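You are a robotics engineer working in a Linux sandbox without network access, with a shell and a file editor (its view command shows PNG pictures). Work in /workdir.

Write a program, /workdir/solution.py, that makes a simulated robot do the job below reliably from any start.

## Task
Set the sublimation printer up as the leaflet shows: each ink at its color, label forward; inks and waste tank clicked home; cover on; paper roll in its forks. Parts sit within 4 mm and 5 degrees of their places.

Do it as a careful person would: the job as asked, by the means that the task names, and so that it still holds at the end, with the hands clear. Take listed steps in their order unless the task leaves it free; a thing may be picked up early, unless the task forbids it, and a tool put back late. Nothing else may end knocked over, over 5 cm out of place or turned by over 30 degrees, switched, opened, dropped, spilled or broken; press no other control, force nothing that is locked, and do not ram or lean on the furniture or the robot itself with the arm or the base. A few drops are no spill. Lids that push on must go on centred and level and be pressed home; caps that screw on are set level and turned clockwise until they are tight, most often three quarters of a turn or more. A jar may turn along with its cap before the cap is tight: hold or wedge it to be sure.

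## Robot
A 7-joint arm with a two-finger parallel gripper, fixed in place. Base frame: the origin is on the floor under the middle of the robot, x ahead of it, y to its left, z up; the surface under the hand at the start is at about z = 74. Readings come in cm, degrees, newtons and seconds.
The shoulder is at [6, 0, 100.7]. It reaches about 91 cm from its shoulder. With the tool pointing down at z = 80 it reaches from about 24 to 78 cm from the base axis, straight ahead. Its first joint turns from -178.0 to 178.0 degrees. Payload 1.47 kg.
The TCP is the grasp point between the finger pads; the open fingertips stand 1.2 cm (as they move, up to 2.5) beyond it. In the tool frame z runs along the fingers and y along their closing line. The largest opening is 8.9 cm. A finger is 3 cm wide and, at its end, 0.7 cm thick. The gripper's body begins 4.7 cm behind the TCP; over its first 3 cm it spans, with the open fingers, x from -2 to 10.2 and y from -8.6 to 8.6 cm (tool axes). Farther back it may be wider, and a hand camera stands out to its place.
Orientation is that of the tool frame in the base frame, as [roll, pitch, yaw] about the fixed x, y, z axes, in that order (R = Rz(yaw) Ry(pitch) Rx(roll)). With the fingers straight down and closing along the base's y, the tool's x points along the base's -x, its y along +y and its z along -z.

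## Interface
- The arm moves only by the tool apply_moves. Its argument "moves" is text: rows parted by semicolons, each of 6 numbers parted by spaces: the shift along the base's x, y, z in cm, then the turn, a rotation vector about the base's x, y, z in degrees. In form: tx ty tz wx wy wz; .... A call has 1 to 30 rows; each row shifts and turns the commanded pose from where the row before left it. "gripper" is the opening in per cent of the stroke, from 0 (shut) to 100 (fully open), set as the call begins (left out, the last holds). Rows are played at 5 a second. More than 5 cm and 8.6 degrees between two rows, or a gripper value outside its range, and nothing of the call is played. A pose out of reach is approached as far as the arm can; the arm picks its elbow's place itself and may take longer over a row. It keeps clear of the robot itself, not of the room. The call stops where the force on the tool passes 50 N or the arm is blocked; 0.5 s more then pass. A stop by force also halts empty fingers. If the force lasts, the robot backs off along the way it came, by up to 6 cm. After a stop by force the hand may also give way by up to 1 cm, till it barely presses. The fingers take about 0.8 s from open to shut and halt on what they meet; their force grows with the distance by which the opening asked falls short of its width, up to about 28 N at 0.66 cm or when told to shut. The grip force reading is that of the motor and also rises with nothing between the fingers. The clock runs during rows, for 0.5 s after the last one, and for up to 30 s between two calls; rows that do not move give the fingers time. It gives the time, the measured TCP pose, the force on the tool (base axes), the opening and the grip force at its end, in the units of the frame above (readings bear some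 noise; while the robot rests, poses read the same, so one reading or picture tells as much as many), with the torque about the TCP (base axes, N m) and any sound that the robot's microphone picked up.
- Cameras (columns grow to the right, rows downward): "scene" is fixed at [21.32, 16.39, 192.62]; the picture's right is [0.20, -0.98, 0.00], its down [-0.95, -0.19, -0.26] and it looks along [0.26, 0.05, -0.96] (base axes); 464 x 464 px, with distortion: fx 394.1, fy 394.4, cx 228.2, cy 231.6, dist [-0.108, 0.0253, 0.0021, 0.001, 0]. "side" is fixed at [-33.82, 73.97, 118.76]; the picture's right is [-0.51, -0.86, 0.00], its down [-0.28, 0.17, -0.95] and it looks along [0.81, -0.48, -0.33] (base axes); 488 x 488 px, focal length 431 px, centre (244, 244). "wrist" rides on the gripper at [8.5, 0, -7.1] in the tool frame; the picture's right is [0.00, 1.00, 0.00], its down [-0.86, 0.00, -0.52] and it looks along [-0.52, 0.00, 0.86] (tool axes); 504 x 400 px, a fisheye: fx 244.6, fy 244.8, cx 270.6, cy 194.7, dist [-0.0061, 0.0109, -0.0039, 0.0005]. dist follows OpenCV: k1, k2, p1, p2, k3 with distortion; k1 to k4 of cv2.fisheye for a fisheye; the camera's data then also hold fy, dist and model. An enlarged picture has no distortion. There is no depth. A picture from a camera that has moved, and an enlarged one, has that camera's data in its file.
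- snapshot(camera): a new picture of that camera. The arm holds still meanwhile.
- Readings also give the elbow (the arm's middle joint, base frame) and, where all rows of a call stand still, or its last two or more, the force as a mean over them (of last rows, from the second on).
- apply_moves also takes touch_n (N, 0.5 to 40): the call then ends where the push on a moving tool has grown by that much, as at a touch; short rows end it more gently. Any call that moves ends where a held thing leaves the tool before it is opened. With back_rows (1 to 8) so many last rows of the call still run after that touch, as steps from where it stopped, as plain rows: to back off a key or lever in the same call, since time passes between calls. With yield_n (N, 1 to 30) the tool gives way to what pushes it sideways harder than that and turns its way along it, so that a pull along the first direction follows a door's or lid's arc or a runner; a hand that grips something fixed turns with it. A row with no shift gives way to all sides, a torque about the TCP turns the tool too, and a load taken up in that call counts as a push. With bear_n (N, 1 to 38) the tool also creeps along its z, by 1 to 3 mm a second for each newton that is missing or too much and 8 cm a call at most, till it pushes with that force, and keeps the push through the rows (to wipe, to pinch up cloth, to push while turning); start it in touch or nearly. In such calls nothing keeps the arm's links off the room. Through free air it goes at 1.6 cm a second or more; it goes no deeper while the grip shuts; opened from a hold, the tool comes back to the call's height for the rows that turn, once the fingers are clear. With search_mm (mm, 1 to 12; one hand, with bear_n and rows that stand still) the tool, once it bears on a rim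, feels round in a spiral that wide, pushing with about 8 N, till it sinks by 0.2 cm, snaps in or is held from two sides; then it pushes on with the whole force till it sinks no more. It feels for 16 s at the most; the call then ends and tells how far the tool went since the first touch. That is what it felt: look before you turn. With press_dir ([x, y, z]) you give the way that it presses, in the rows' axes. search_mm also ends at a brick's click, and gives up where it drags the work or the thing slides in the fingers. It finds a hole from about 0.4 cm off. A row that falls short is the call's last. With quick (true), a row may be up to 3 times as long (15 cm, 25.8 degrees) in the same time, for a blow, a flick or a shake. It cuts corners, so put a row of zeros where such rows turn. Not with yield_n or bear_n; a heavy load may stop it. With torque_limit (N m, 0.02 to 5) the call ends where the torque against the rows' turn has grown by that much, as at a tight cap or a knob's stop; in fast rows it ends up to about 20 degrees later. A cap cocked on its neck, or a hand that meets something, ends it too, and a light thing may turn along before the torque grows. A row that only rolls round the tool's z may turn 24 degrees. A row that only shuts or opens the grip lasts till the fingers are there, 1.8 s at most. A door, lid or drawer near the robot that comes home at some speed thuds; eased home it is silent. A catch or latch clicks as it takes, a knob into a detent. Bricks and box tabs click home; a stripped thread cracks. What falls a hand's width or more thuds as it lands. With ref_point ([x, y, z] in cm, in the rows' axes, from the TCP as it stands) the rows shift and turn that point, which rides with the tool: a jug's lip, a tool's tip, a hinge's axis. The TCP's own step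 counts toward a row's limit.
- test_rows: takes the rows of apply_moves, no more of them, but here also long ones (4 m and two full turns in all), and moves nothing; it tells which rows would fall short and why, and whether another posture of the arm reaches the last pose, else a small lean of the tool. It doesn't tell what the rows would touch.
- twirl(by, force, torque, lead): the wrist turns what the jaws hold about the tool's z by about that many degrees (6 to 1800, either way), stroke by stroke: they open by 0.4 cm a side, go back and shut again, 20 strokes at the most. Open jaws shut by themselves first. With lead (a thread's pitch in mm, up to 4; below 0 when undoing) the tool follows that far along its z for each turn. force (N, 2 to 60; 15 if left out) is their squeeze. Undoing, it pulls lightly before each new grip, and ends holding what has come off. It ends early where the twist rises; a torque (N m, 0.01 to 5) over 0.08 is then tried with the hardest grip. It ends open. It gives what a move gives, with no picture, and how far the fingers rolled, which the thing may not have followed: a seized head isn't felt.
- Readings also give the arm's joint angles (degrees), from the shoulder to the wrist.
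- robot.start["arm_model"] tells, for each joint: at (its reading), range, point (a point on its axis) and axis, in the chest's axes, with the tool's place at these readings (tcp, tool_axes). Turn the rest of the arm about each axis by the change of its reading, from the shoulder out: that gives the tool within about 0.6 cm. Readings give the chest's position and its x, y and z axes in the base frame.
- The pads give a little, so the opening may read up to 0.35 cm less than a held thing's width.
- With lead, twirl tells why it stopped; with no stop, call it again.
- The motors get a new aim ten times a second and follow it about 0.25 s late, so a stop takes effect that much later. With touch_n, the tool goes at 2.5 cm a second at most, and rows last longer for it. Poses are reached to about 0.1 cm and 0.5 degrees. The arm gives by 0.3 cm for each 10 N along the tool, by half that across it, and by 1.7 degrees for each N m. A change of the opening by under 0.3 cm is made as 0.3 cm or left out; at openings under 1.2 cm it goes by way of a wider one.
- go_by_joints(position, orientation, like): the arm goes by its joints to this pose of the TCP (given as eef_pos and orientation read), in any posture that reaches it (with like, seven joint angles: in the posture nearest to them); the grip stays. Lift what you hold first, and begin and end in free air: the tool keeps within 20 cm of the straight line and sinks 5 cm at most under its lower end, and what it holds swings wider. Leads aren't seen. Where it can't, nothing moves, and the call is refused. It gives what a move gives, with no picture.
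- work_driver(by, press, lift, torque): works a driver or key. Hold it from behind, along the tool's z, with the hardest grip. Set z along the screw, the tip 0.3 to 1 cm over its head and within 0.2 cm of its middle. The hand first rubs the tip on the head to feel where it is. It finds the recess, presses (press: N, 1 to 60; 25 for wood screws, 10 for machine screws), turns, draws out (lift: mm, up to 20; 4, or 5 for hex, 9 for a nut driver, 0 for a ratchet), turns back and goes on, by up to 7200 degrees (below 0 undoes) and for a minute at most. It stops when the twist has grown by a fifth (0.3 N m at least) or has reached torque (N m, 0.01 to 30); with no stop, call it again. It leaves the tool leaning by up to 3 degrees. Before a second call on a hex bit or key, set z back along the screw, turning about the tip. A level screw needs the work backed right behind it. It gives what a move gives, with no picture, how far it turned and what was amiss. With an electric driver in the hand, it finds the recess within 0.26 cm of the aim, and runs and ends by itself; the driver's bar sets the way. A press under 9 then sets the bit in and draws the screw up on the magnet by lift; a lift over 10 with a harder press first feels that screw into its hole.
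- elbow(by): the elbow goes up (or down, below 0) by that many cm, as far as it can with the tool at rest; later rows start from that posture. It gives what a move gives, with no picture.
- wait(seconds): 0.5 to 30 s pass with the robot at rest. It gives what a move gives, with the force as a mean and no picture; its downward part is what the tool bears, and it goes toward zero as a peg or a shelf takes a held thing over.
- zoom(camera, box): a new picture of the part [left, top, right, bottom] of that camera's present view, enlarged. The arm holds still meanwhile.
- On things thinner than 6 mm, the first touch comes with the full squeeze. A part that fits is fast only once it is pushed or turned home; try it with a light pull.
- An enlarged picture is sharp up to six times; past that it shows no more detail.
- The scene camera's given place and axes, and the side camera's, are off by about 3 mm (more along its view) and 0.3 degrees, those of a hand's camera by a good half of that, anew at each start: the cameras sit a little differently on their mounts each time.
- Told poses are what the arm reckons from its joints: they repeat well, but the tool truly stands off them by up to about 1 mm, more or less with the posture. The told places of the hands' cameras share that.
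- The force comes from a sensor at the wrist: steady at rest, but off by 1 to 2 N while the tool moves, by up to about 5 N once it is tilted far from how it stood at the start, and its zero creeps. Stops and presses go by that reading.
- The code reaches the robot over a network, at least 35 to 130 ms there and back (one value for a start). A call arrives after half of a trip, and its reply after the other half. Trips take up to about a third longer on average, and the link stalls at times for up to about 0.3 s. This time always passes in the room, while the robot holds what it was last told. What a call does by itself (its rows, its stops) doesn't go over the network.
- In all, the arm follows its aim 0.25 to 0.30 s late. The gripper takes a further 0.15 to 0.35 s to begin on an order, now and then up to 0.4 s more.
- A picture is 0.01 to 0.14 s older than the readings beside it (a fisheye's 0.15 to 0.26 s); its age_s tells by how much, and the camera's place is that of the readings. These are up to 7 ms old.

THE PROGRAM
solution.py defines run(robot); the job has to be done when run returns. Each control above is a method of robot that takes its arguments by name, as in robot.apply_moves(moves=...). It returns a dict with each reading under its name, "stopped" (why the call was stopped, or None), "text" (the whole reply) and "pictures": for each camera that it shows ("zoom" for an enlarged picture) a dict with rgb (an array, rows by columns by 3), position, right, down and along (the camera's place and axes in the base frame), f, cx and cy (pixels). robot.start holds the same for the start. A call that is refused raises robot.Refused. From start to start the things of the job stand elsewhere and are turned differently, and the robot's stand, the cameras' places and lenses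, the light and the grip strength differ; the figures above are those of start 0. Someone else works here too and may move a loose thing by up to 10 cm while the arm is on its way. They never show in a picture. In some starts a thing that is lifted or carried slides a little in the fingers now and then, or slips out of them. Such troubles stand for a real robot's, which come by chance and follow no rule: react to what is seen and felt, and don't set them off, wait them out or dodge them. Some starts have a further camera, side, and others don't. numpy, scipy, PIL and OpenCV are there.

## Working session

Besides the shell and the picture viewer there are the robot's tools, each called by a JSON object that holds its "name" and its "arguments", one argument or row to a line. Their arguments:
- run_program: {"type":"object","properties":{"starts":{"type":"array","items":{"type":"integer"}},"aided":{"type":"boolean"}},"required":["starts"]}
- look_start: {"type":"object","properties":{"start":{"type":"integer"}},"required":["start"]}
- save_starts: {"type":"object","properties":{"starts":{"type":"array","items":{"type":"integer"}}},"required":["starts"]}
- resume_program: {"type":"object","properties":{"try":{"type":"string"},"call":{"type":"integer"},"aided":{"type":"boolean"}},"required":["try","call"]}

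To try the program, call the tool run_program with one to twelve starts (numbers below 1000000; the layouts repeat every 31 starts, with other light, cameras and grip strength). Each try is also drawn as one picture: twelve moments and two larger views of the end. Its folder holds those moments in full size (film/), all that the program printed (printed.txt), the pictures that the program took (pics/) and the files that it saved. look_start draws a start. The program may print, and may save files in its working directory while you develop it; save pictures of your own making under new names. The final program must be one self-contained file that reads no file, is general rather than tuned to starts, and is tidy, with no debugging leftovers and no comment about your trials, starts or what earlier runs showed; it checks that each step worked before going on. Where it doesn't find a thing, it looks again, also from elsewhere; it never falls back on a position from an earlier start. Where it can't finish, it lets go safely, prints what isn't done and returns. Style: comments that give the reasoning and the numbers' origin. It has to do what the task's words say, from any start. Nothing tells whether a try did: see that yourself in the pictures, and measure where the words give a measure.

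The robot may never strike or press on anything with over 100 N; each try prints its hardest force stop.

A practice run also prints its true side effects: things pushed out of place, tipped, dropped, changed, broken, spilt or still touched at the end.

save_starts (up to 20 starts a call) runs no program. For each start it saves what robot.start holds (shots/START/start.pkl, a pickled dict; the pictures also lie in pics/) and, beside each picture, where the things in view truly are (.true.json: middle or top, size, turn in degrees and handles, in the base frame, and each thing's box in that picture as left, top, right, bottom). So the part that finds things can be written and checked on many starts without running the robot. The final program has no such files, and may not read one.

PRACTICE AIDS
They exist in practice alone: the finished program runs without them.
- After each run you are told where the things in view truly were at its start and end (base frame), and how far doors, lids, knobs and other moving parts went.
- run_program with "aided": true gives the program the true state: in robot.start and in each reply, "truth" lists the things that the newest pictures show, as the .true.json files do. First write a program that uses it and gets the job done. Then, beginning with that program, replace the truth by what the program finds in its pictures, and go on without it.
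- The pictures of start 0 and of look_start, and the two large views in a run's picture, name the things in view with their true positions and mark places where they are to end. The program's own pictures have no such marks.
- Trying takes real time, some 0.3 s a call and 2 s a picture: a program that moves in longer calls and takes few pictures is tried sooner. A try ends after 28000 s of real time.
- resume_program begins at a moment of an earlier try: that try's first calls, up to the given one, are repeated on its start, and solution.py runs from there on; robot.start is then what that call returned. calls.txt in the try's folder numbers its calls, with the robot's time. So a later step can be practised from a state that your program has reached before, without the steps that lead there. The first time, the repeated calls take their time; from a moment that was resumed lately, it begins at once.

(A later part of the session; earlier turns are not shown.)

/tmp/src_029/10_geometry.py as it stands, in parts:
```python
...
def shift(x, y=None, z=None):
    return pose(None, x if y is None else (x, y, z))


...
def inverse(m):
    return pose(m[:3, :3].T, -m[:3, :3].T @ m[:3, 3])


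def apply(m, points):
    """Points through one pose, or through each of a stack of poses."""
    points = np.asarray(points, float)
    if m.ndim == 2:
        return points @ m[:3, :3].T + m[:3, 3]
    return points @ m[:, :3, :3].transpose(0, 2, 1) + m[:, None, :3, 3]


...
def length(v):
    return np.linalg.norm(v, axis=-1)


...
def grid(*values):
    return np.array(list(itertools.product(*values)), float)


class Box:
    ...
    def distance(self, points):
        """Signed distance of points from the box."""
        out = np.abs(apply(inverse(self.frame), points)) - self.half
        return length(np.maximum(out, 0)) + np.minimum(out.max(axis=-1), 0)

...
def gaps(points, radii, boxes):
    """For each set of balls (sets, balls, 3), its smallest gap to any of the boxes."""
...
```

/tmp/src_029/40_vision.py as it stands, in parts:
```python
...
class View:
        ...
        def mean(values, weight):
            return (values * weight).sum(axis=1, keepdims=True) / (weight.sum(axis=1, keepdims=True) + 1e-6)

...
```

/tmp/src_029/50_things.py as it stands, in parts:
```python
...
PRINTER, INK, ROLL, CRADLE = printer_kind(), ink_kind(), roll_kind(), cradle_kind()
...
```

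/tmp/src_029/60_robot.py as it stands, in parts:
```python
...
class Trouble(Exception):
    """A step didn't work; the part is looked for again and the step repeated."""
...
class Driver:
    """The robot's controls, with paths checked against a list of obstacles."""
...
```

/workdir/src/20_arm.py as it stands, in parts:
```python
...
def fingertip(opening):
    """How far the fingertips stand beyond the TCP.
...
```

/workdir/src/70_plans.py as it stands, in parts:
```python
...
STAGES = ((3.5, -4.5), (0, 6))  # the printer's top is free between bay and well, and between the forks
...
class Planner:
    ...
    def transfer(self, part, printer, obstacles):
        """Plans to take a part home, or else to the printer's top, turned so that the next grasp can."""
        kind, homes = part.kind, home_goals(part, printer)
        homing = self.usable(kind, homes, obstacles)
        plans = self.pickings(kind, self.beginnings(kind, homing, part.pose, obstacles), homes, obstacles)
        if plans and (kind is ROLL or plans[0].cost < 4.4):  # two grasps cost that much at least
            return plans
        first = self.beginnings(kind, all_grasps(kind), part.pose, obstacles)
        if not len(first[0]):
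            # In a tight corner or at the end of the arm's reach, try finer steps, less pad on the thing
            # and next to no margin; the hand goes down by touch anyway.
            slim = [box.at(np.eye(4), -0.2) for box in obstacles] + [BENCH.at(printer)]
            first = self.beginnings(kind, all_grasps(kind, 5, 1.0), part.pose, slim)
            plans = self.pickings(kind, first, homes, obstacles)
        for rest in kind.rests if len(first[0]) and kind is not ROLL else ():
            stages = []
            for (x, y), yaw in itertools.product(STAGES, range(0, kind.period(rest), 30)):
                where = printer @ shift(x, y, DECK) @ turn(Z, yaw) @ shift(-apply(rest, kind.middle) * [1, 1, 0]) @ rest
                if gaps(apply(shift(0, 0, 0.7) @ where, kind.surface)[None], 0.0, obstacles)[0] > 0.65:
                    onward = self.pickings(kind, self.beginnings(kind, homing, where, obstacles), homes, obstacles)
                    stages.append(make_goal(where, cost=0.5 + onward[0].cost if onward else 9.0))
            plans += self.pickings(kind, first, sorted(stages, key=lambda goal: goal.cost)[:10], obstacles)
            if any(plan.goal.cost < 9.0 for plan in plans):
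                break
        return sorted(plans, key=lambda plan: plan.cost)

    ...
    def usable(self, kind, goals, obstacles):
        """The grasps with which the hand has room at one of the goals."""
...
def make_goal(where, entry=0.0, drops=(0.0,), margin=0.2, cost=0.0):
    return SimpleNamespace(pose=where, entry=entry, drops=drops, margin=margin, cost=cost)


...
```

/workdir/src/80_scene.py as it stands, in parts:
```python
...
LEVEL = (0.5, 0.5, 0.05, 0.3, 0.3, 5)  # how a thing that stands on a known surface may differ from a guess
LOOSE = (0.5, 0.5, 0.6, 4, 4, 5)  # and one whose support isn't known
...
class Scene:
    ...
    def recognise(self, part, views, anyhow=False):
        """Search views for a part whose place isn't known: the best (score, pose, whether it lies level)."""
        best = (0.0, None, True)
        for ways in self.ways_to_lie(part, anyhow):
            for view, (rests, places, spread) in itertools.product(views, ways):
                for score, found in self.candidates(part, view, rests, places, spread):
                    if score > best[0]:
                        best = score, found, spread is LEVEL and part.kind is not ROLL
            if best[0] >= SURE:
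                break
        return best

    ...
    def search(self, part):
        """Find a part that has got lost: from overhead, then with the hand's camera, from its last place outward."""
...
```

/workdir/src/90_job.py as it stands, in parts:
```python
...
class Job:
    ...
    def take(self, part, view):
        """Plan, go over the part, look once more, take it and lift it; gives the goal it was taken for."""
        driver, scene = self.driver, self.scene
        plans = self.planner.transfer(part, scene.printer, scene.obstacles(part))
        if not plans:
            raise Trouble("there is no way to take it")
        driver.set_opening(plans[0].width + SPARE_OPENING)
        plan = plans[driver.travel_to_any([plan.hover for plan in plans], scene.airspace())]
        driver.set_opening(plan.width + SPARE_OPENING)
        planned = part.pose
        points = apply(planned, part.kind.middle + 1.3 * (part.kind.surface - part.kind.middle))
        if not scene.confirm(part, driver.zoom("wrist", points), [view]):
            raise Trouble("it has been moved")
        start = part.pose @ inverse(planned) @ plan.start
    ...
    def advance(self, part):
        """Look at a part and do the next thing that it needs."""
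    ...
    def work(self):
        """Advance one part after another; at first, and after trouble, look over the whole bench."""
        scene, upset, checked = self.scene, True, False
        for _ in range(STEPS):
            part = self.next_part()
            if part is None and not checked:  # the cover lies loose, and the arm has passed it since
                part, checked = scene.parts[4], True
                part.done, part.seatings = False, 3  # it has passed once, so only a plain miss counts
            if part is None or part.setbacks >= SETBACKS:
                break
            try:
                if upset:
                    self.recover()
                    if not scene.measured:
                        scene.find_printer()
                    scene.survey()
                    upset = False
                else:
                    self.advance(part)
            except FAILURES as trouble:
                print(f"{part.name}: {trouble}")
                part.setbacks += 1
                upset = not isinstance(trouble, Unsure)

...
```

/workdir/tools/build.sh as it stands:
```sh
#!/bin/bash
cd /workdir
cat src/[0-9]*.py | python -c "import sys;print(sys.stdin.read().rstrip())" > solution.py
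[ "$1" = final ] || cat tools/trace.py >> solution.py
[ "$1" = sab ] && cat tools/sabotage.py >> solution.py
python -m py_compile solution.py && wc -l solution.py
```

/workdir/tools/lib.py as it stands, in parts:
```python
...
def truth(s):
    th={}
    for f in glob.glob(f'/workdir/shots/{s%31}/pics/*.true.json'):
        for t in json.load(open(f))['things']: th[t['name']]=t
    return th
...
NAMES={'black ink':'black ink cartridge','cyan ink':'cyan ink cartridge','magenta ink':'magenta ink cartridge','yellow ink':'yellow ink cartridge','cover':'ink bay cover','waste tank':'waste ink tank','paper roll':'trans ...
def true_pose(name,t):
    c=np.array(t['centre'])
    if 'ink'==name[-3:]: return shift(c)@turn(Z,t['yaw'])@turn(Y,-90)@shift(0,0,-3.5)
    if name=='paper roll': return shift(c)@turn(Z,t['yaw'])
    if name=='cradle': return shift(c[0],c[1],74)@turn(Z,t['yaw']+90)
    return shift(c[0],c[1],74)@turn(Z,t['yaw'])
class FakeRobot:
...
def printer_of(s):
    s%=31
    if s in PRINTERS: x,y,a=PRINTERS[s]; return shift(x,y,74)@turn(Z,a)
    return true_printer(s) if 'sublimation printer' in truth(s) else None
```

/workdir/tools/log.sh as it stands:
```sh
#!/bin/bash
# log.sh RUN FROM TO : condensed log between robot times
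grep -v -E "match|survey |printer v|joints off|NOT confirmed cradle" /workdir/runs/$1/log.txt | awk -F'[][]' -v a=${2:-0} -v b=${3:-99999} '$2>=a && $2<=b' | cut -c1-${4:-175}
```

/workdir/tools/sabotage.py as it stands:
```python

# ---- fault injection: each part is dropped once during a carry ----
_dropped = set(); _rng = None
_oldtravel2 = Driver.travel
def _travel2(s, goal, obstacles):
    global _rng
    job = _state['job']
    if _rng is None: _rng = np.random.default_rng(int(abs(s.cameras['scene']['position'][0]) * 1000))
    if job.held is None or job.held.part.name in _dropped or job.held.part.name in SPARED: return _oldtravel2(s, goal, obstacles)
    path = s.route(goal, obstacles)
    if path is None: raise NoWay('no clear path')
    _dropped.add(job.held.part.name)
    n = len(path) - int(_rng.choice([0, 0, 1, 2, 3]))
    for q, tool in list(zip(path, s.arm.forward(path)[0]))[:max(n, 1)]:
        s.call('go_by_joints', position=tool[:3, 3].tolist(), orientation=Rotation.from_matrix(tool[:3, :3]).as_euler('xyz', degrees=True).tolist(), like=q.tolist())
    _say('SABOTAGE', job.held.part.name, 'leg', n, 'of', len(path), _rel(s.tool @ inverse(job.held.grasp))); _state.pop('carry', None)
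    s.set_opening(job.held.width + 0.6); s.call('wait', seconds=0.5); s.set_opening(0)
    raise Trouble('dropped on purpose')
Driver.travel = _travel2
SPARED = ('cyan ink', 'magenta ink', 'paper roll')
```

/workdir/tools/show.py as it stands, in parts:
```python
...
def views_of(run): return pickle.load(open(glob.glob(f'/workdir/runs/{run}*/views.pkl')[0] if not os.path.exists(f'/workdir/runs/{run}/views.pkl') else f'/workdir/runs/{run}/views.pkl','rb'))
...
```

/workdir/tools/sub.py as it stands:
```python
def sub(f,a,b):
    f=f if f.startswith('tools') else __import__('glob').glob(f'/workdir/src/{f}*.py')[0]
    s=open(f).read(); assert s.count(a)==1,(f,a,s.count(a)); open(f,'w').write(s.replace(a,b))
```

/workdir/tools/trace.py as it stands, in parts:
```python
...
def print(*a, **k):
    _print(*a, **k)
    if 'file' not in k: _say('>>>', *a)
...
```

View /tmp/a.png

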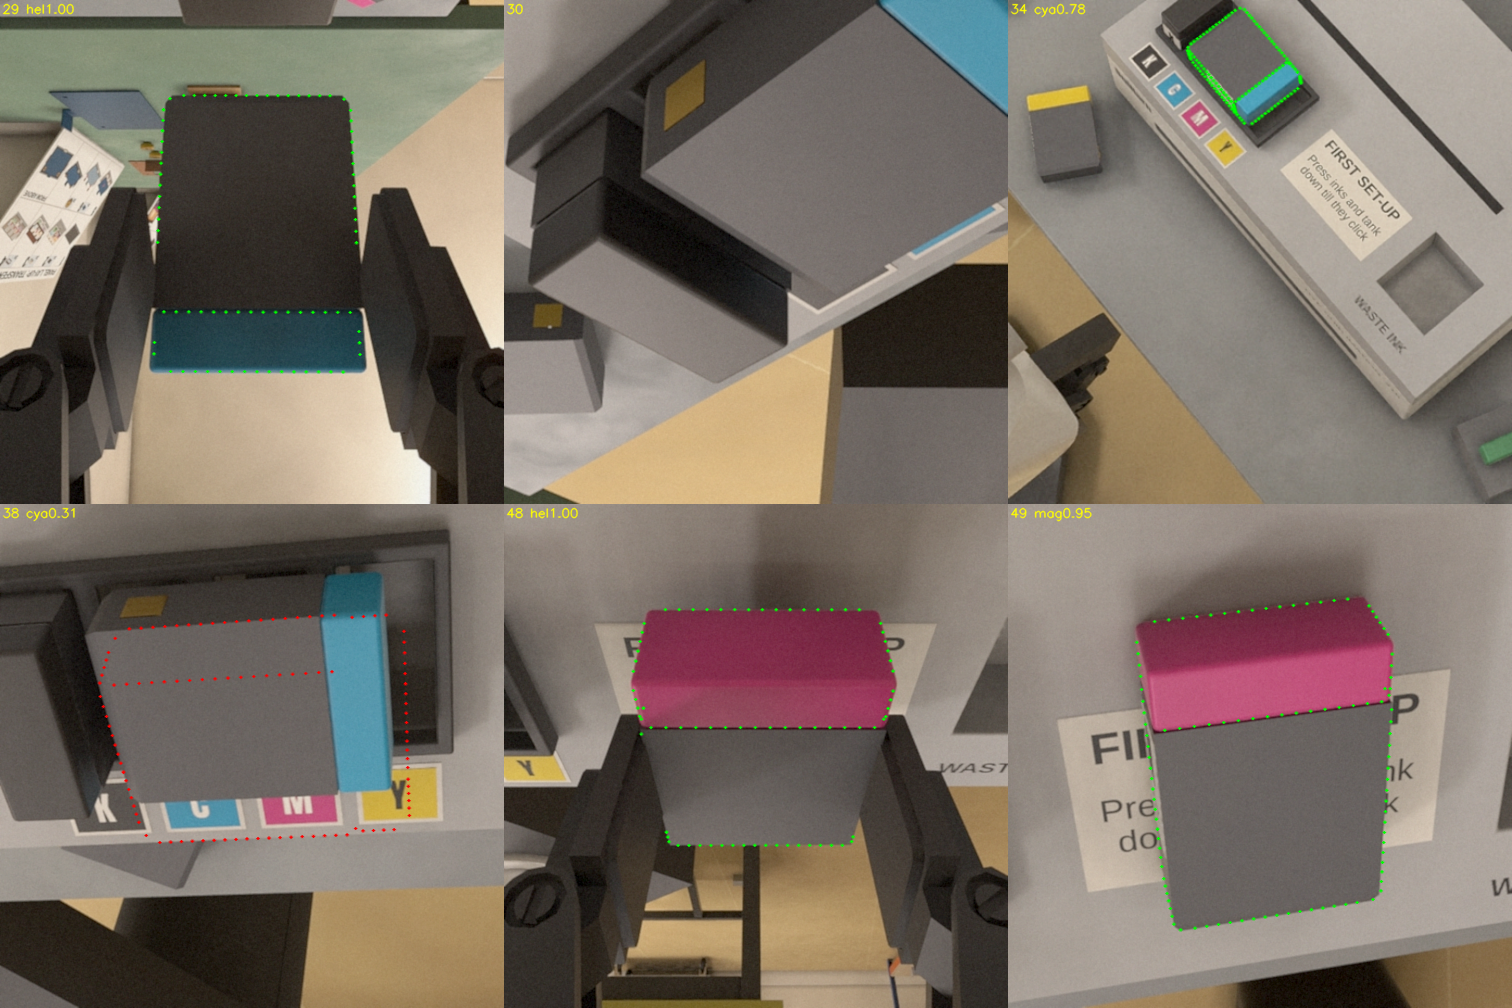

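```bash
cd /workdir && cat > /tmp/slides.py <<'E'
exec(open('/workdir/tools/show.py').read())
import re
np.set_printoptions(precision=1,suppress=True,linewidth=200)
rows=[]
for f in sorted(glob.glob('/workdir/runs/0[23]*/log.txt')):
    run=f.split('/')[-2]; L=open(f).read().split('\n'); V=None; plan=''
    for i,l in enumerate(L):
        if '] PLAN' in l: plan=l
        m=re.search(r'in hand v(\d+) \[(.*?)\]',l)
        if not m or 'home' not in plan: continue
        v=np.array(m.group(2).split(),float)
        if length(v[:3])<0.6 and abs(v[4])<4: continue
        V=V or views_of(run); r=V[int(m.group(1))]
        k,_,_,P=r['marks'][-1]; kind=globals()[k]; w=r['width']
        pad=grid(np.linspace(-1.3,1.3,14),[0],fingertip(w)-np.linspace(0.15,2.85,20))
        a=[9*np.mean(np.any([b.distance(apply(inverse(Q)@r['tool'],pad))<=0 for b in kind.boxes],axis=0)) for Q in (r['before'],P)]
        nxt=[]
        for x in L[i+1:]:
            if 'SEARCH' in x: nxt.append('search')
            if re.search('>>>|PRESS|TAKE|in hand',x): nxt.append(x.split(']',1)[1][:45]); break
        rows.append((a[1],f"{run} {k} w{w} {v[[0,2,4]]} area {a[0]:.1f}->{a[1]:.1f} {nxt}"))
for a,t in sorted(rows): print(t)
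E
python /tmp/slides.py
```

```text
020_start17 COVER w1.3 [-0.8  1.2 -0.3] area 4.0->0.0 [" >>> cover: it doesn't go in"]
030_start82 INK w5.0 [-1.3  1.4 -0.2] area 3.2->0.0 ['search', 'search', " >>> cyan ink: it isn't where it was"]
028_start79 INK w5.0 [-0.9  1.1  0. ] area 3.2->0.1 ['search', ' PRESS cyan ink']
029_start1 INK w5.0 [-0.8  1.2  0.8] area 3.2->0.1 [' PRESS cyan ink']
024_start58 INK w5.0 [ 0.6  0.4 -0.4] area 2.4->1.2 [' PRESS yellow ink']
029_start18 INK w5.0 [-0.   0.7 -0. ] area 3.2->1.6 ['search', ' PRESS black ink']
030_start79 INK w5.0 [0.2 0.7 0.6] area 3.2->2.1 [' PRESS cyan ink']
029_start2 INK w5.0 [0.4 0.6 0.9] area 3.2->2.4 [' PRESS magenta ink']
026_start35 INK w5.0 [ 0.3  0.6 -0.2] area 3.2->2.6 [' PRESS magenta ink']
026_start40 COVER w1.3 [-0.6  0.4 -0.8] area 4.0->2.7 ['search', ' TAKE waste tank']
030_start79 COVER w1.3 [ -0.7   0.1 -11.5] area 4.0->3.3 [' TAKE waste tank']
028_start79 COVER w1.3 [ -0.5   0.1 -10.3] area 4.0->3.4 ['search', ' TAKE cover']
020_start18 INK w5.0 [0.6 0.4 0.4] area 3.2->3.6 [' PRESS black ink']
030_start70 INK w5.0 [0.7 0.1 0.1] area 3.2->4.7 ['search', ' PRESS black ink']
026_start40 TANK w5.0 [-0.   0.6 -0.4] area 6.8->5.4 [' PRESS waste tank']
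030_start79 ROLL w5.0 [-0.8  1.7  0. ] area 9.0->7.0 [' >>> The printer is set up.']
028_start73 ROLL w5.0 [-0.8  1.5 -0.6] area 9.0->7.5 [' >>> The printer is set up.']
023_start14 COVER w6.8 [-0.3  1.5  0.5] area 9.0->8.5 [' TAKE waste tank']
028_start81 COVER w6.8 [0.1 0.8 0.1] area 9.0->9.0 [' TAKE waste tank']
```

```bash
cd /workdir && python - <<'E'
exec(open('/workdir/tools/sub.py').read())
sub('70','''        homing = self.usable(kind, homes, obstacles)
''','''        homing = self.usable(kind, homes, obstacles)
        over_home = apply(shift(0, 0, part.entry + 0.3) @ homes[0].pose, kind.surface)
        if not len(homing[0]) or gaps(over_home[None], 0.0, obstacles)[0] < -0.3:
            return []  # another part has fallen on its place and must be cleared first
''')
sub('70','''        for rest in kind.rests if len(first[0]) and kind is not ROLL else ():
''','''        staged = length(apply(inverse(printer) @ part.pose, kind.middle)[:2] - STAGES).min() < 2
        for rest in kind.rests if len(first[0]) and kind is not ROLL else ():
''')
sub('70','''                    stages.append(make_goal(where, cost=0.5 + onward[0].cost if onward else 9.0))
''','''                    if onward or not staged:  # with no way on, it may still be worth getting it out of a corner
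                        stages.append(make_goal(where, cost=0.5 + onward[0].cost if onward else 9.0))
''')
sub('80','''                    if score > best[0]:
                        best = score, found, spread is LEVEL and part.kind is not ROLL
''','''                    score -= 0.1 * (spread is LOOSE and places is not None)  # one view says little of its height
                    if score > best[0]:
                        best = score, found, spread is LEVEL and part.kind is not ROLL
''')
sub('90','''            raise Trouble("there is no way to take it")''','''            raise Trouble("there is no way to bring it home")''')
sub('90','''                else:
                    self.advance(part)
''','''                else:
                    self.advance(part)
                    for other in scene.parts if part.done else ():  # this part may have been in their way
                        other.setbacks //= 2
''')
E
OMP_NUM_THREADS=1 python tools/lost_test.py 028_start79 030_start82 | cut -c1-150 & sed -n 1,40p tools/plan_test.py; wait
```

```text
exec(open('/workdir/tools/lib.py').read())
for s in map(int,sys.argv[1:]):
    th=truth(s); P=printer_of(s)
    if P is None: continue
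    d=Driver(FakeRobot(s)); pl=Planner(d)
    parts=job_parts(); cr=Part('cradle',CRADLE)
    for i in range(4): parts[i].home=shift(SLOT_XS[i],ROW_Y,7.6)
    for p in parts+[cr]: p.pose=true_pose(p.name,th[NAMES[p.name]]) if NAMES[p.name] in th else None
    out=[]
    for p in parts:
        obs=[b.at(P) for b in PRINTER_BOXES+KEEP_OUT]+[b for o in parts+[cr] if o is not p for b in o.boxes()]
        t=time.time(); txt=p.name[:3]
        for k in range(3):
            plans=pl.transfer(p,P,obs)
            if not plans: txt+=' NONE'; break
            a=plans[0]; txt+=f" [{a.cost-a.goal.cost:.1f} w{a.width:.1f} {lean(a.start):.0f}/{lean(a.end):.0f}{' d%.1f'%a.drop if a.goal.drops[0]!=a.drop else ''}{' U' if pl.unseen(p.kind,a.grasp,a.width) else ''}]"
            p.pose=a.goal.pose
            if a.goal.entry: break
        out.append(txt+f" {time.time()-t:.0f}s")
        p.pose=P@p.home
    print(s,' '.join(out),flush=True)
028_start79 [76] black ink now 0.74 [ -6.9 -19.    1.5] then [ -6.7 -18.1   1.1] later [ -7.2 -18.7   1.2] OK 118s
028_start79 [129] black ink now 0.72 [ 0.5  6.2 12.6] then [ 0.5  5.9 11.8] later [ 0.4  6.2 11.8] OK 101s
028_start79 [352] magenta ink now 0.95 [-32.6 -12.6   1.1] then [-32.6 -12.6   1.1] later [-32.7 -12.2   1.1] OK 2s
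028_start79 [468] yellow ink now 0.96 [-28.    3.2   1.1] then [-28.    3.2   1.1] later [-28.4   3.3   1.2] OK 2s
028_start79 [522] yellow ink now 0.89 [-0.   6.3 11.8] then [-0.   6.3 11.8] later [-0.2  6.6 11.8] OK 5s
028_start79 [1282] cover now 0.80 [-8.7 -4.7 14.2] then None later None  15s
030_start82 [228] cyan ink now 0.77 [  9.4 -20.7   1.1] then [  9.4 -20.7   1.1] later [  9.5 -20.7   1.1] OK 1s
030_start82 [872] magenta ink now 0.93 [ 3.6 -4.5 11.8] then [ 3.6 -4.5 11.8] later [ 3.6 -4.5 11.8] OK 6s
030_start82 [1143] magenta ink now 0.90 [ 3.6 -4.5 11.8] then [ 3.6 -4.5 11.8] later [ 3.6 -4.6 11.8] OK 7s
030_start82 [1962] magenta ink now 0.92 [ 3.7 -3.7 11.8] then [ 3.7 -3.7 11.8] later [ 3.9 -3.8 11.7] OK 7s
030_start82 [2007] yellow ink now 0.80 [-17.1 -17.7   1.1] then [-17.1 -17.7   1.1] later [-17.3 -17.7   1. ] OK 2s
030_start82 [2174] yellow ink now 0.89 [ 0.3  5.9 11.8] then [ 0.3  5.9 11.8] later [ 0.4  5.9 11.9] OK 7s
030_start82 [2254] yellow ink now 0.88 [-0.1  6.4 11.8] then [-0.1  6.4 11.8] later [-0.2  6.4 11.8] OK 7s
030_start82 [2463] yellow ink now 0.78 [-2.2 -2.1 12.6] then [ 2.2 -2.9 18.8] later [ 2.1 -3.9 17.6] MISS 7s
```

```bash
cd /workdir && awk -F'[][]' '$2>=2420 && $2<=2552' runs/030_start82/log.txt | grep -v -E "survey (bl|ma|cy|co|wa|pa|cr)|match (bl|ma|cy|co|wa|pa|cr)" | awk '!/ 0\.[2-5][0-9] \[/' | cut -c1-150; (OMP_NUM_THREADS=1 python tools/plan_test.py 0 1 2 3 4 6 7 8 9 10 11 12 13 14 15 > /tmp/a.txt & OMP_NUM_THREADS=1 python tools/plan_test.py 16 17 18 19 20 21 22 23 24 25 26 27 28 29 30 5 > /tmp/b.txt; wait); cat /tmp/a.txt /tmp/b.txt | grep -c .; grep NONE /tmp/a.txt /tmp/b.txt | cut -c1-400
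```

```text
< truncated: earlier output is in /tmp/bash_jobs.1000/726368e70958/stdout >
 apply_moves z 92.52 F [-1.6 -4.7 13.2] w 0.00  
[2428]     apply_moves z 92.45 F [-1.9 -5.1 17.4] w 0.00  
[2429]     apply_moves z 91.78 F [-1.5 -2.7 13.4] w 0.00  
[2430]     apply_moves z 91.39 F [-1.5 -2.5 13.3] w 0.00  
[2431]     apply_moves z 91.06 F [-1.2 -2.5 13.7] w 0.00 snap 
[2433] ADVANCE yellow ink
[2437]     joints off [ 22.26  -0.79   2.07 117.8    1.14  45.43 121.65] [ 13.7  -0.9  10.7 117.9   1.   45.4 122. ]
[2438]   match yellow ink v248 level 0.98 [ 2.99  7.76 11.83 -0.92 -0.4  -0.  ]
[2438]   match yellow ink v248 loose 0.97 [ 3.    7.73 11.89 -0.92 -0.4  -0.01]
[2438]   label True x up
[2438] TAKE yellow ink
[2438] PLAN yellow ink 29 cost 2.7 w 5.0 lean 45/45 drop 1.9 home [ 37.  10.  -0. 119. -62.  43. 103.] [ 3. 20.  4. 96. 33. 94. 46.]
[2444]     joints off [ 26.42   5.64   5.99 115.14 -30.03  46.71 112.91] [ 18.6   5.6  14.1 115.4 -31.   46.7 113.9]
[2448]   match yellow ink v249 level 0.97 [ 3.    7.73 11.87 -0.91 -0.4  -0.  ]
[2448]   match yellow ink v249 loose 0.97 [ 3.    7.73 11.89 -0.91 -0.4  -0.01]
[2460] SET_DOWN 
[2463]     go_by_joints z 96.17 F [ 0.6 -2.8  0.7] w 0.92  the held thing left the tool; the comman
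[2463]     travel failed the held thing left the tool; the commanded pose is now the measured one [23. 21.  4. 89. -5. 86. 77.] [ 3. 20.  4. 96. 33. 9
[2463]     carried (-2, 2, 19) (-2, -1, 22)
[2463] >>> yellow ink: the held thing left the tool; the commanded pose is now the measured one
[2463] RECOVER 
[2466] SURVEY
[2467]   printer v250 0.85 [-0.26  0.76 -0.05  0.01 -0.02  0.01]
[2467]   NOT confirmed cradle
[2467]   match yellow ink v253 level 0.77 [ 1.25 -2.18 12.55 -1.    0.02 -0.  ]
[2467]   match yellow ink v253 level 0.77 [ 1.25 -2.19 12.55 -1.    0.02 -0.  ]
[2467]   match yellow ink v253 loose 0.81 [ 2.2  -2.97 15.3  -1.    0.01  0.02]
[2467]   match yellow ink v254 level 0.78 [ 1.25 -2.18 12.55 -1.    0.02 -0.  ]
[2467]   match yellow ink v254 level 0.78 [ 1.25 -2.19 12.55 -1.    0.02  0.  ]
[2467]   match yellow ink v254 loose 0.80 [ 2.26 -3.02 15.47 -1.    0.01  0.03]
[2467]   survey yellow ink [ 2.2  -2.97 15.3  -1.    0.01  0.02]
[2467] ADVANCE yellow ink
[2482]   label True x up
[2482]   offset yellow ink [3.38 1.59 3.2 ] 87.2 deg
[2482] TAKE yellow ink
[2482] PLAN yellow ink 18 cost 2.4 w 5.0 lean 42/45 drop 1.9 home [ 43.   1.  -1. 124. -49.  63. 121.] [ 3. 19.  4. 97. 33. 94. 46.]
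[2490]     joints off [ 42.54   0.61  -0.72 123.66 -48.6   62.58 120.71] [ 24.5   0.7  17.5 123.6 -48.9  63.  121.1]
[2492]   NOT confirmed yellow ink
[2492] >>> yellow ink: it has been moved
[2492] RECOVER 
[2493] SURVEY
[2496]   printer v259 0.89 [-0.26  0.76 -0.05  0.01 -0.02  0.01]
[2496]   NOT confirmed cradle
[2496]   match yellow ink v262 loose 0.79 [ 1.96 -2.78 14.5  -1.    0.    0.08]
[2496]   survey yellow ink [ 2.06 -3.92 14.1  -0.99  0.09  0.06]
[2496] ADVANCE yellow ink
[2504]   match yellow ink v266 loose 0.79 [ 1.73 -2.47 13.02 -0.99 -0.01  0.12]
[2504]   offset yellow ink [3.05 2.72 2.33] 83.2 deg
[2504] TAKE yellow ink
[2504] PLAN yellow ink 28 cost 2.2 w 5.0 lean 38/45 drop 1.9 home [ 41.   2.  -0. 122. -45.  60. 111.] [ 3. 19.  4. 97. 33. 94. 46.]
[2511]     joints off [ 25.07   1.77   3.43 110.97 -15.34  68.71 105.26] [ 15.    1.6  13.7 111.1 -15.9  68.8 105.7]
[2512]     joints off [ 40.84   2.16  -0.28 122.01 -45.07  60.16 110.78] [ 21.6   2.1  19.1 122.1 -45.4  60.5 111. ]
[2514]   match yellow ink v267 loose 0.90 [ 1.09 -1.99 11.86 -0.98 -0.03  0.18]
[2528] SET_DOWN 
[2533]     carried (-4, -3, 20) (-4, -4, 24) (-3, -5, 24)
[2534]   in hand v268 [0. 0. 0. 0. 0. 0.] w 4.99
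[2542]     apply_moves z 89.46 F [ 0.  -2.7 -1.6] w 4.99  stopped in row 14: the force on the tool
[2545] ADVANCE yellow ink
[2550]   match yellow ink v269 loose 0.96 [-5.1  -5.    9.57  0.93  2.05 -2.32]
[2550]   label True [-5.1  -5.    9.57  0.93  2.05 -2.32]
[2550]   offset yellow ink [-0.18  0.15  1.97] 3.2 deg
[2550] PRESS yellow ink
[2550]   offset yellow ink [-0.18  0.15  1.97] 3.2 deg
Still running in the background as job /tmp/bash_jobs.1000/726368e70958 (pid 16764).
```

```bash
cat /tmp/a.txt /tmp/b.txt | cut -c1-330; ps aux | grep plan_test | head -3
```

```text
0 bla [1.1 w5.0 0/0] [2.8 w5.0 45/45] 28s cya [5.9 w5.0 15/15] [2.8 w5.0 45/45] 14s mag [3.0 w5.0 15/15] [3.0 w5.0 45/45] 17s yel [2.9 w5.0 15/15] [3.0 w5.0 45/45] 15s cov [1.8 w1.3 0/0] 11s was [4.4 w5.0 30/30 d1.4] 11s pap [1.8 w5.0 33/30] 16s
1 bla [2.9 w5.0 45/45] 6s cya [3.0 w5.0 15/15] [2.8 w5.0 45/45] 17s mag [3.0 w5.0 45/45] 3s yel [4.8 w5.0 60/30] 15s cov [1.7 w1.3 0/0] 6s was [1.4 w1.4 0/0] 8s pap [1.7 w5.0 33/30] 14s
2 bla [1.3 w5.0 0/0] [2.7 w5.0 45/45] 20s cya [3.0 w5.0 30/30] [2.7 w5.0 45/45] 16s mag [3.2 w5.0 45/45] 2s yel [4.3 w5.0 60/30] 2s cov [1.7 w1.3 0/0] 6s was [1.5 w1.4 0/0] 6s pap [1.8 w5.0 33/30] 17s
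3 bla [2.2 w5.0 15/15] [2.7 w5.0 45/45] 22s cya [2.4 w5.0 15/15] [2.9 w5.0 45/45] 14s mag [1.2 w5.0 0/0] [2.7 w5.0 45/45] 17s yel [1.4 w5.0 0/0] [2.7 w5.0 45/45] 18s cov [1.6 w1.3 0/0] 6s was [2.0 w1.4 0/0] 4s pap [1.7 w5.0 30/30] 19s
4 bla [3.1 w5.0 45/45] 6s cya [1.6 w5.0 0/0] [2.9 w5.0 45/45] 14s mag [2.0 w7.0 0/0] [2.9 w5.0 45/45] 13s yel [4.7 w5.0 30/60 d2.7] 14s cov [2.2 w1.3 0/0] 6s was [2.8 w5.0 0/0 d1.4] 3s pap [2.5 w5.0 41/30] 17s
6 bla [1.1 w5.0 0/0] [3.0 w5.0 45/45] 26s cya [2.1 w5.0 30/30] [2.8 w5.0 45/45] 18s mag [2.4 w7.0 15/15] [2.7 w5.0 45/45] 17s yel [3.4 w5.0 45/45] 3s cov [1.6 w1.3 0/0] 4s was [5.3 w1.4 0/0] 94s pap [1.8 w5.0 33/30] 14s
7 bla [1.0 w5.0 0/0] [2.7 w5.0 45/45] 20s cya [1.2 w5.0 0/0] [2.7 w5.0 45/45] 18s mag [1.3 w5.0 0/0] [2.8 w5.0 45/45] 18s yel [2.8 w7.0 30/30] [2.8 w5.0 45/45] 16s cov [1.7 w1.3 0/0] 3s was [1.3 w1.4 0/0] 7s pap [1.6 w5.0 30/30] 18s
8 bla [3.0 w5.0 45/45] 5s cya [2.7 w5.0 45/45] 2s mag [1.1 w5.0 0/0] [2.8 w5.0 45/45] 14s yel [1.4 w5.0 0/0] [3.0 w5.0 45/45] 13s cov [3.0 w6.8 15/15] 6s was [1.4 w1.4 0/0] 7s pap [2.1 w5.0 41/33] 14s
9 bla [3.8 w5.0 45/45] 5s cya [1.5 w5.0 15/15] [2.7 w5.0 45/45] 16s mag [5.8 w5.0 15/15] [2.9 w5.0 45/45] 16s yel [4.1 w5.0 45/45] 3s cov [1.8 w1.3 0/0] 5s was [2.5 w5.0 0/0 d1.4] 4s pap [1.7 w5.0 30/30] 17s
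10 bla [2.9 w5.0 45/45] 5s cya [5.0 w5.0 0/0] [3.0 w5.0 45/45] 12s mag [3.5 w5.0 45/45] 2s yel [3.1 w5.0 45/45] 2s cov [1.9 w1.3 0/0] 6s was [1.7 w1.4 0/0] 6s pap [1.8 w5.0 30/30] 19s
11 bla [3.6 w5.0 45/45] 6s cya [1.1 w5.0 0/0] [2.8 w5.0 45/45] 16s mag [4.9 w5.0 0/0] [2.8 w5.0 45/45] 14s yel [3.1 w5.0 45/45] 3s cov [1.5 w1.3 0/0] 7s was [1.3 w1.4 0/0] 7s pap [1.7 w5.0 30/33] 16s
12 bla [1.0 w5.0 0/0] [2.8 w5.0 45/45] 22s cya [2.7 w7.0 15/15] [2.8 w5.0 45/45] 16s mag [3.2 w5.0 45/45] 2s yel [3.4 w5.0 45/45] 3s cov [1.5 w1.3 0/0] 6s was [1.6 w1.4 0/0] 5s pap [1.9 w5.0 33/15] 6s
13 bla [1.3 w5.0 0/0] [2.8 w5.0 45/45] 23s cya [1.2 w5.0 0/0] [2.8 w5.0 45/45] 18s mag [3.6 w5.0 45/45] 3s yel [1.0 w5.0 0/0] [2.8 w5.0 45/45] 19s cov [2.2 w6.8 15/15] 6s was [2.5 w1.4 0/0] 5s pap [3.1 w5.0 0/0 U] 20s
14 bla [1.3 w5.0 0/0] [2.9 w5.0 45/45] 18s cya [5.8 w5.0 45/45] 11s mag [1.7 w5.0 15/15] [3.1 w5.0 45/45] 14s yel [3.2 w5.0 45/45] 2s cov [2.3 w6.8 15/15] 5s was [1.6 w1.4 0/0] 4s pap [2.3 w5.0 33/33] 15s
16 bla [3.3 w5.0 45/45] 10s cya [3.2 w5.0 45/45] 2s mag [2.4 w7.0 0/0] [2.8 w5.0 45/45] 14s yel [4.5 w5.0 30/60 d2.7] 15s cov [2.0 w1.3 0/0] 10s was [1.8 w1.4 0/0] 11s pap [1.7 w5.0 33/30] 20s
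17 bla [4.8 w5.0 15/15] [3.4 w5.0 45/45] 18s cya [3.5 w5.0 45/45] 2s mag [4.1 w5.0 45/45] 2s yel [1.4 w5.0 0/0] [3.0 w5.0 45/45] 21s cov [2.0 w1.3 0/0] 6s was [1.6 w1.4 0/0] 7s pap [1.7 w5.0 30/30] 19s
18 bla [2.5 w7.0 0/0] [2.9 w5.0 45/45] 21s cya [1.3 w5.0 0/0] [2.9 w5.0 45/45] 13s mag [1.3 w5.0 0/0] [2.9 w5.0 45/45] 15s yel [4.5 w5.0 30/60 d2.7] 14s cov [1.6 w1.3 0/0] 6s was [2.6 w5.0 0/0] 3s pap [1.7 w5.0 30/30] 19s
19 bla [2.2 w5.0 0/0] [2.9 w5.0 45/45] 19s cya [4.7 w5.0 0/0] [3.0 w5.0 45/45] 14s mag [4.3 w5.0 60/30] 2s yel [1.4 w5.0 0/0] [2.9 w5.0 45/45] 18s cov [3.5 w6.8 15/15] 5s was [1.7 w1.4 0/0] 6s pap [3.2 w5.0 0/0 U] 24s
20 bla [1.3 w5.0 0/0] [2.9 w5.0 45/45] 24s cya [3.1 w5.0 45/45] 3s mag [4.1 w5.0 60/30] 3s yel [4.8 w7.0 0/0] [2.9 w5.0 45/45] 16s cov [1.8 w1.3 0/0] 5s was [2.3 w1.4 15/15] 4s pap [2.3 w5.0 41/30] 17s
21 bla [3.2 w5.0 45/45] 5s cya [2.9 w5.0 45/45] 2s mag [1.3 w5.0 0/0] [2.8 w5.0 45/45] 17s yel [5.3 w5.0 0/0] [2.7 w5.0 45/45] 13s cov [1.6 w1.3 0/0] 6s was [2.6 w1.4 15/15] 5s pap [1.7 w5.0 30/30] 14s
22 bla [5.7 w5.0 30/60 d2.3 U] 15s cya [3.1 w5.0 45/45] 3s mag [1.5 w5.0 0/0] [2.9 w5.0 45/45] 16s yel [3.8 w5.0 45/45] 3s cov [1.8 w1.3 0/0] 5s was [2.2 w1.4 15/15] 2s pap [3.0 w5.0 0/0 U] 21s
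23 bla [3.0 w5.0 45/45] 6s cya [2.9 w7.0 0/0] [2.9 w5.0 45/45] 11s mag [3.6 w5.0 45/45] 2s yel [1.5 w5.0 0/0] [2.8 w5.0 45/45] 14s cov [1.7 w1.3 0/0] 6s was [1.3 w1.4 0/0] 8s pap [1.8 w5.0 33/33] 18s
24 bla [4.0 w5.0 60/30] 5s cya [1.5 w5.0 15/15] [2.7 w5.0 45/45] 14s mag [2.8 w5.0 45/45] 2s yel [2.9 w5.0 45/45] 3s cov [1.6 w1.3 0/0] 6s was [1.3 w1.4 0/0] 7s pap [3.2 w5.0 15/0 U] 20s
25 bla [4.3 w5.0 45/45] 4s cya [4.2 w5.0 60/30] 2s mag [1.2 w5.0 0/0] [2.8 w5.0 45/45] 16s yel [2.7 w5.0 5/5] [2.9 w5.0 45/45] 28s cov [1.6 w1.3 0/0] 5s was [1.4 w1.4 0/0] 4s pap [3.2 w5.0 0/0 U] 18s
26 bla [5.0 w5.0 15/15] [3.0 w5.0 45/45] 17s cya [3.1 w5.0 45/45] 2s mag [4.0 w5.0 45/45] 2s yel [1.3 w5.0 0/0] [2.7 w5.0 45/45] 17s cov [1.8 w1.3 0/0] 5s was [1.5 w1.4 0/0] 6s pap [1.7 w5.0 30/30] 16s
27 bla [2.0 w7.0 0/0] [2.9 w5.0 45/45] 16s cya [2.6 w5.0 0/0] [2.9 w5.0 45/45] 12s mag [3.1 w5.0 45/45] 2s yel [4.4 w5.0 30/60 d2.7] 13s cov [1.9 w1.3 0/0] 4s was [1.6 w1.4 0/0] 4s pap [1.7 w5.0 30/30] 17s
28 bla [4.2 w5.0 45/45] 5s cya [5.2 w7.0 0/0] [2.9 w5.0 45/45] 16s mag [3.1 w5.0 45/45] 2s yel [2.3 w5.0 15/15] [2.8 w5.0 45/45] 18s cov [1.9 w1.3 0/0] 5s was [1.6 w1.4 0/0] 6s pap [3.1 w5.0 0/0 U] 18s
29 bla [6.7 w7.0 45/45] [2.7 w5.0 45/45] 20s cya [2.8 w7.0 15/15] [2.7 w5.0 45/45] 15s mag [2.9 w5.0 30/30] [2.7 w5.0 45/45] 17s yel [3.4 w5.0 45/45] 2s cov [1.6 w1.3 0/0] 5s was [1.6 w1.4 0/0] 7s pap [1.8 w5.0 33/30] 16s
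30 bla [5.7 w5.0 15/15] [3.4 w5.0 45/45] 20s cya [4.4 w5.0 30/60 d2.7] 2s mag [3.3 w5.0 45/45] 2s yel [7.1 w5.0 15/15] [2.9 w5.0 45/45] 18s cov [2.2 w1.3 0/0] 4s was [1.9 w1.4 15/15] 8s pap [3.2 w5.0 0/0 U] 17s
5 bla [1.3 w5.0 0/0] [3.1 w5.0 60/30] 16s cya [3.2 w7.0 15/15] [3.1 w5.0 45/45] 9s mag NONE 2s yel [3.5 w5.0 45/45] 2s cov [1.9 w1.3 0/0] 5s was [1.7 w1.4 0/0] 5s pap NONE 4s
agent    16991  0.0  0.0   4320  2676 ?        S    02:15   0:00 grep plan_test
```

```bash
cd /workdir && python - <<'E'
exec(open('/workdir/tools/lib.py').read())
np.set_printoptions(precision=1,suppress=True,linewidth=200)
th=truth(5); P=printer_of(5); d=Driver(FakeRobot(5))
print(P[:3,3],th['sublimation printer']['yaw'],'shoulder in printer frame',apply(inverse(P),d.arm.shoulder), d.arm.shoulder)
for n,k in NAMES.items():
    if k in th:
        T=true_pose(n,th[k]); c=np.array(th[k]['centre'])
        print(n,'printer',apply(inverse(P),c),'yaw',th[k]['yaw']-th['sublimation printer']['yaw'],'dist',length((c-d.arm.shoulder)[:2]).round(1), (inverse(P)@T)[:3,2], (inverse(P)@T)[:3,0])
E
python tools/show.py 026_start5 4-10; tools/log.sh 026_start5 | grep -E ">>>|PLAN" | head -40
```

```text
[65.3 31.3 74. ] -45.0 shoulder in printer frame [-19.8 -64.1  26.7] [  6.   -0.  100.7]
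black ink printer [-23.1   0.4   1.1] yaw 175.0 dist 64.6 [ 1.  -0.1  0. ] [-0.  0.  1.]
cyan ink printer [-10.3 -15.7   1.1] yaw -2.0 dist 49.3 [-1.  0.  0.] [ 0. -0.  1.]
magenta ink printer [-10.4  17.7   1.1] yaw -86.0 dist 82.4 [-0.1  1.   0. ] [ 0. -0.  1.]
yellow ink printer [-24.5 -14.5   1.1] yaw -47.0 dist 49.8 [-0.7  0.7  0. ] [ 0. -0.  1.]
cover printer [-34.    2.2   2.9] yaw 78.0 dist 67.8 [0. 0. 1.] [0.2 1.  0. ]
waste tank printer [ 11.7 -18.    2.9] yaw -27.0 dist 55.8 [0. 0. 1.] [ 0.9 -0.5  0. ]
paper roll printer [23.4  0.4  2.8] yaw -87.0 dist 77.6 [0. 0. 1.] [ 0.1 -1.   0. ]
[50] PLAN black ink 71 cost 4.6 w 5.0 lean 0/0 drop 0.0 [ 0.47 -2.75 11.8   0.87 -0.5   0.  ] [ 44.  39.   7.  72.  -5.  70. -78.] [ 21.  37.   5.  75.  -4.  68. -78.]
[108] PLAN black ink 16 cost 2.9 w 5.0 lean 60/30 drop 1.9 home [  -4.   43.   12.   75.   51.   82. -117.] [30. 33. -4. 80. 31. 80. 62.]
[183] PLAN cyan ink 116 cost 6.3 w 7.0 lean 15/15 drop 0.0 [ 7.  -4.5 11.8 -1.  -0.   0. ] [ 33.  -2.   0. 135.   5.  32. -14.] [ 17.  25.   5.  99.   5.  42. -27.]
[235] PLAN cyan ink 14 cost 2.8 w 5.0 lean 45/45 drop 1.9 home [ 39.  29.  -0.  90. -50.  66. 108.] [24. 41. -9. 64. 45. 99. 58.]
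[314] >>> magenta ink: its label can't be read from here
[318] >>> magenta ink: its label can't be read from here
[321] >>> magenta ink: its label can't be read from here
[329] PLAN yellow ink 6 cost 3.2 w 5.0 lean 45/45 drop 1.9 home [ 67.  53. -10.  64. -13. 104. 152.] [10. 51.  8. 54. 33. 98. 59.]
[412] >>> magenta ink: its label can't be read from here
[414] >>> magenta ink: its label can't be read from here
[417] >>> magenta ink: its label can't be read from here
[419] >>> magenta ink: its label can't be read from here
[422] >>> magenta ink: its label can't be read from here
[425] >>> magenta ink: its label can't be read from here
[427] >>> magenta ink: its label can't be read from here
[435] >>> Not done: magenta ink, cover, waste tank, paper roll
```

View /workdir/runs/026_start5/film.png

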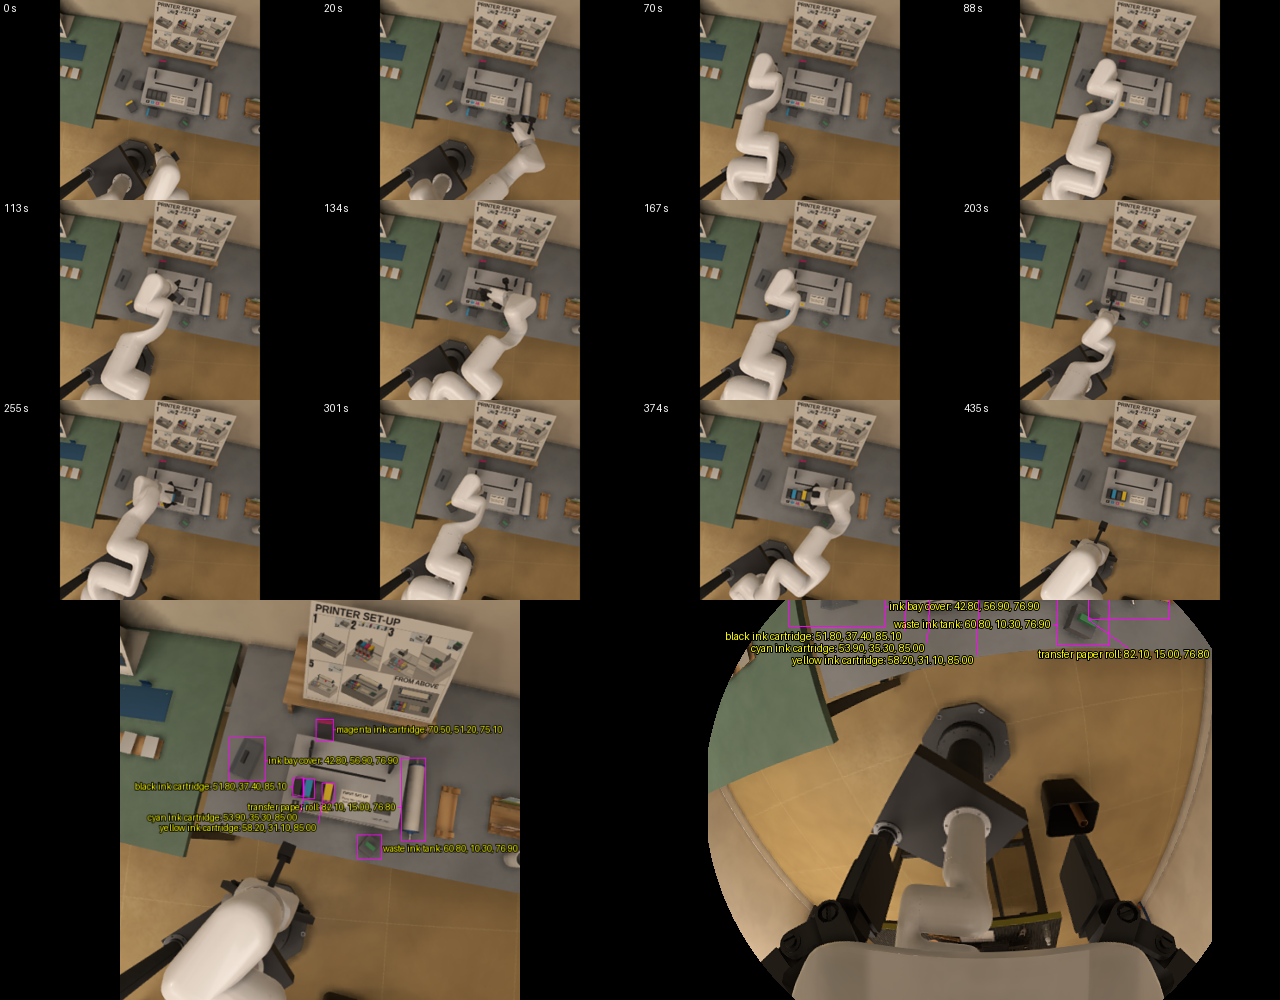

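```bash
cd /workdir && sleep 45; tail -1 /tmp/a.txt | cut -c1-300; tools/build.sh; awk 'length>120' src/*.py
```

```text
15 bla [3.4 w5.0 45/45] 5s cya [2.5 w5.0 0/0] [2.9 w5.0 45/45] 13s mag [1.2 w5.0 0/0] [2.8 w5.0 45/45] 16s yel [1.2 w5.0 0/0] [2.8 w5.0 45/45] 16s cov [3.2 w6.8 30/30] 4s was [1.7 w1.4 0/0] 6s pap [1.8 w5.0 33/30] 9s
2067 solution.py
```

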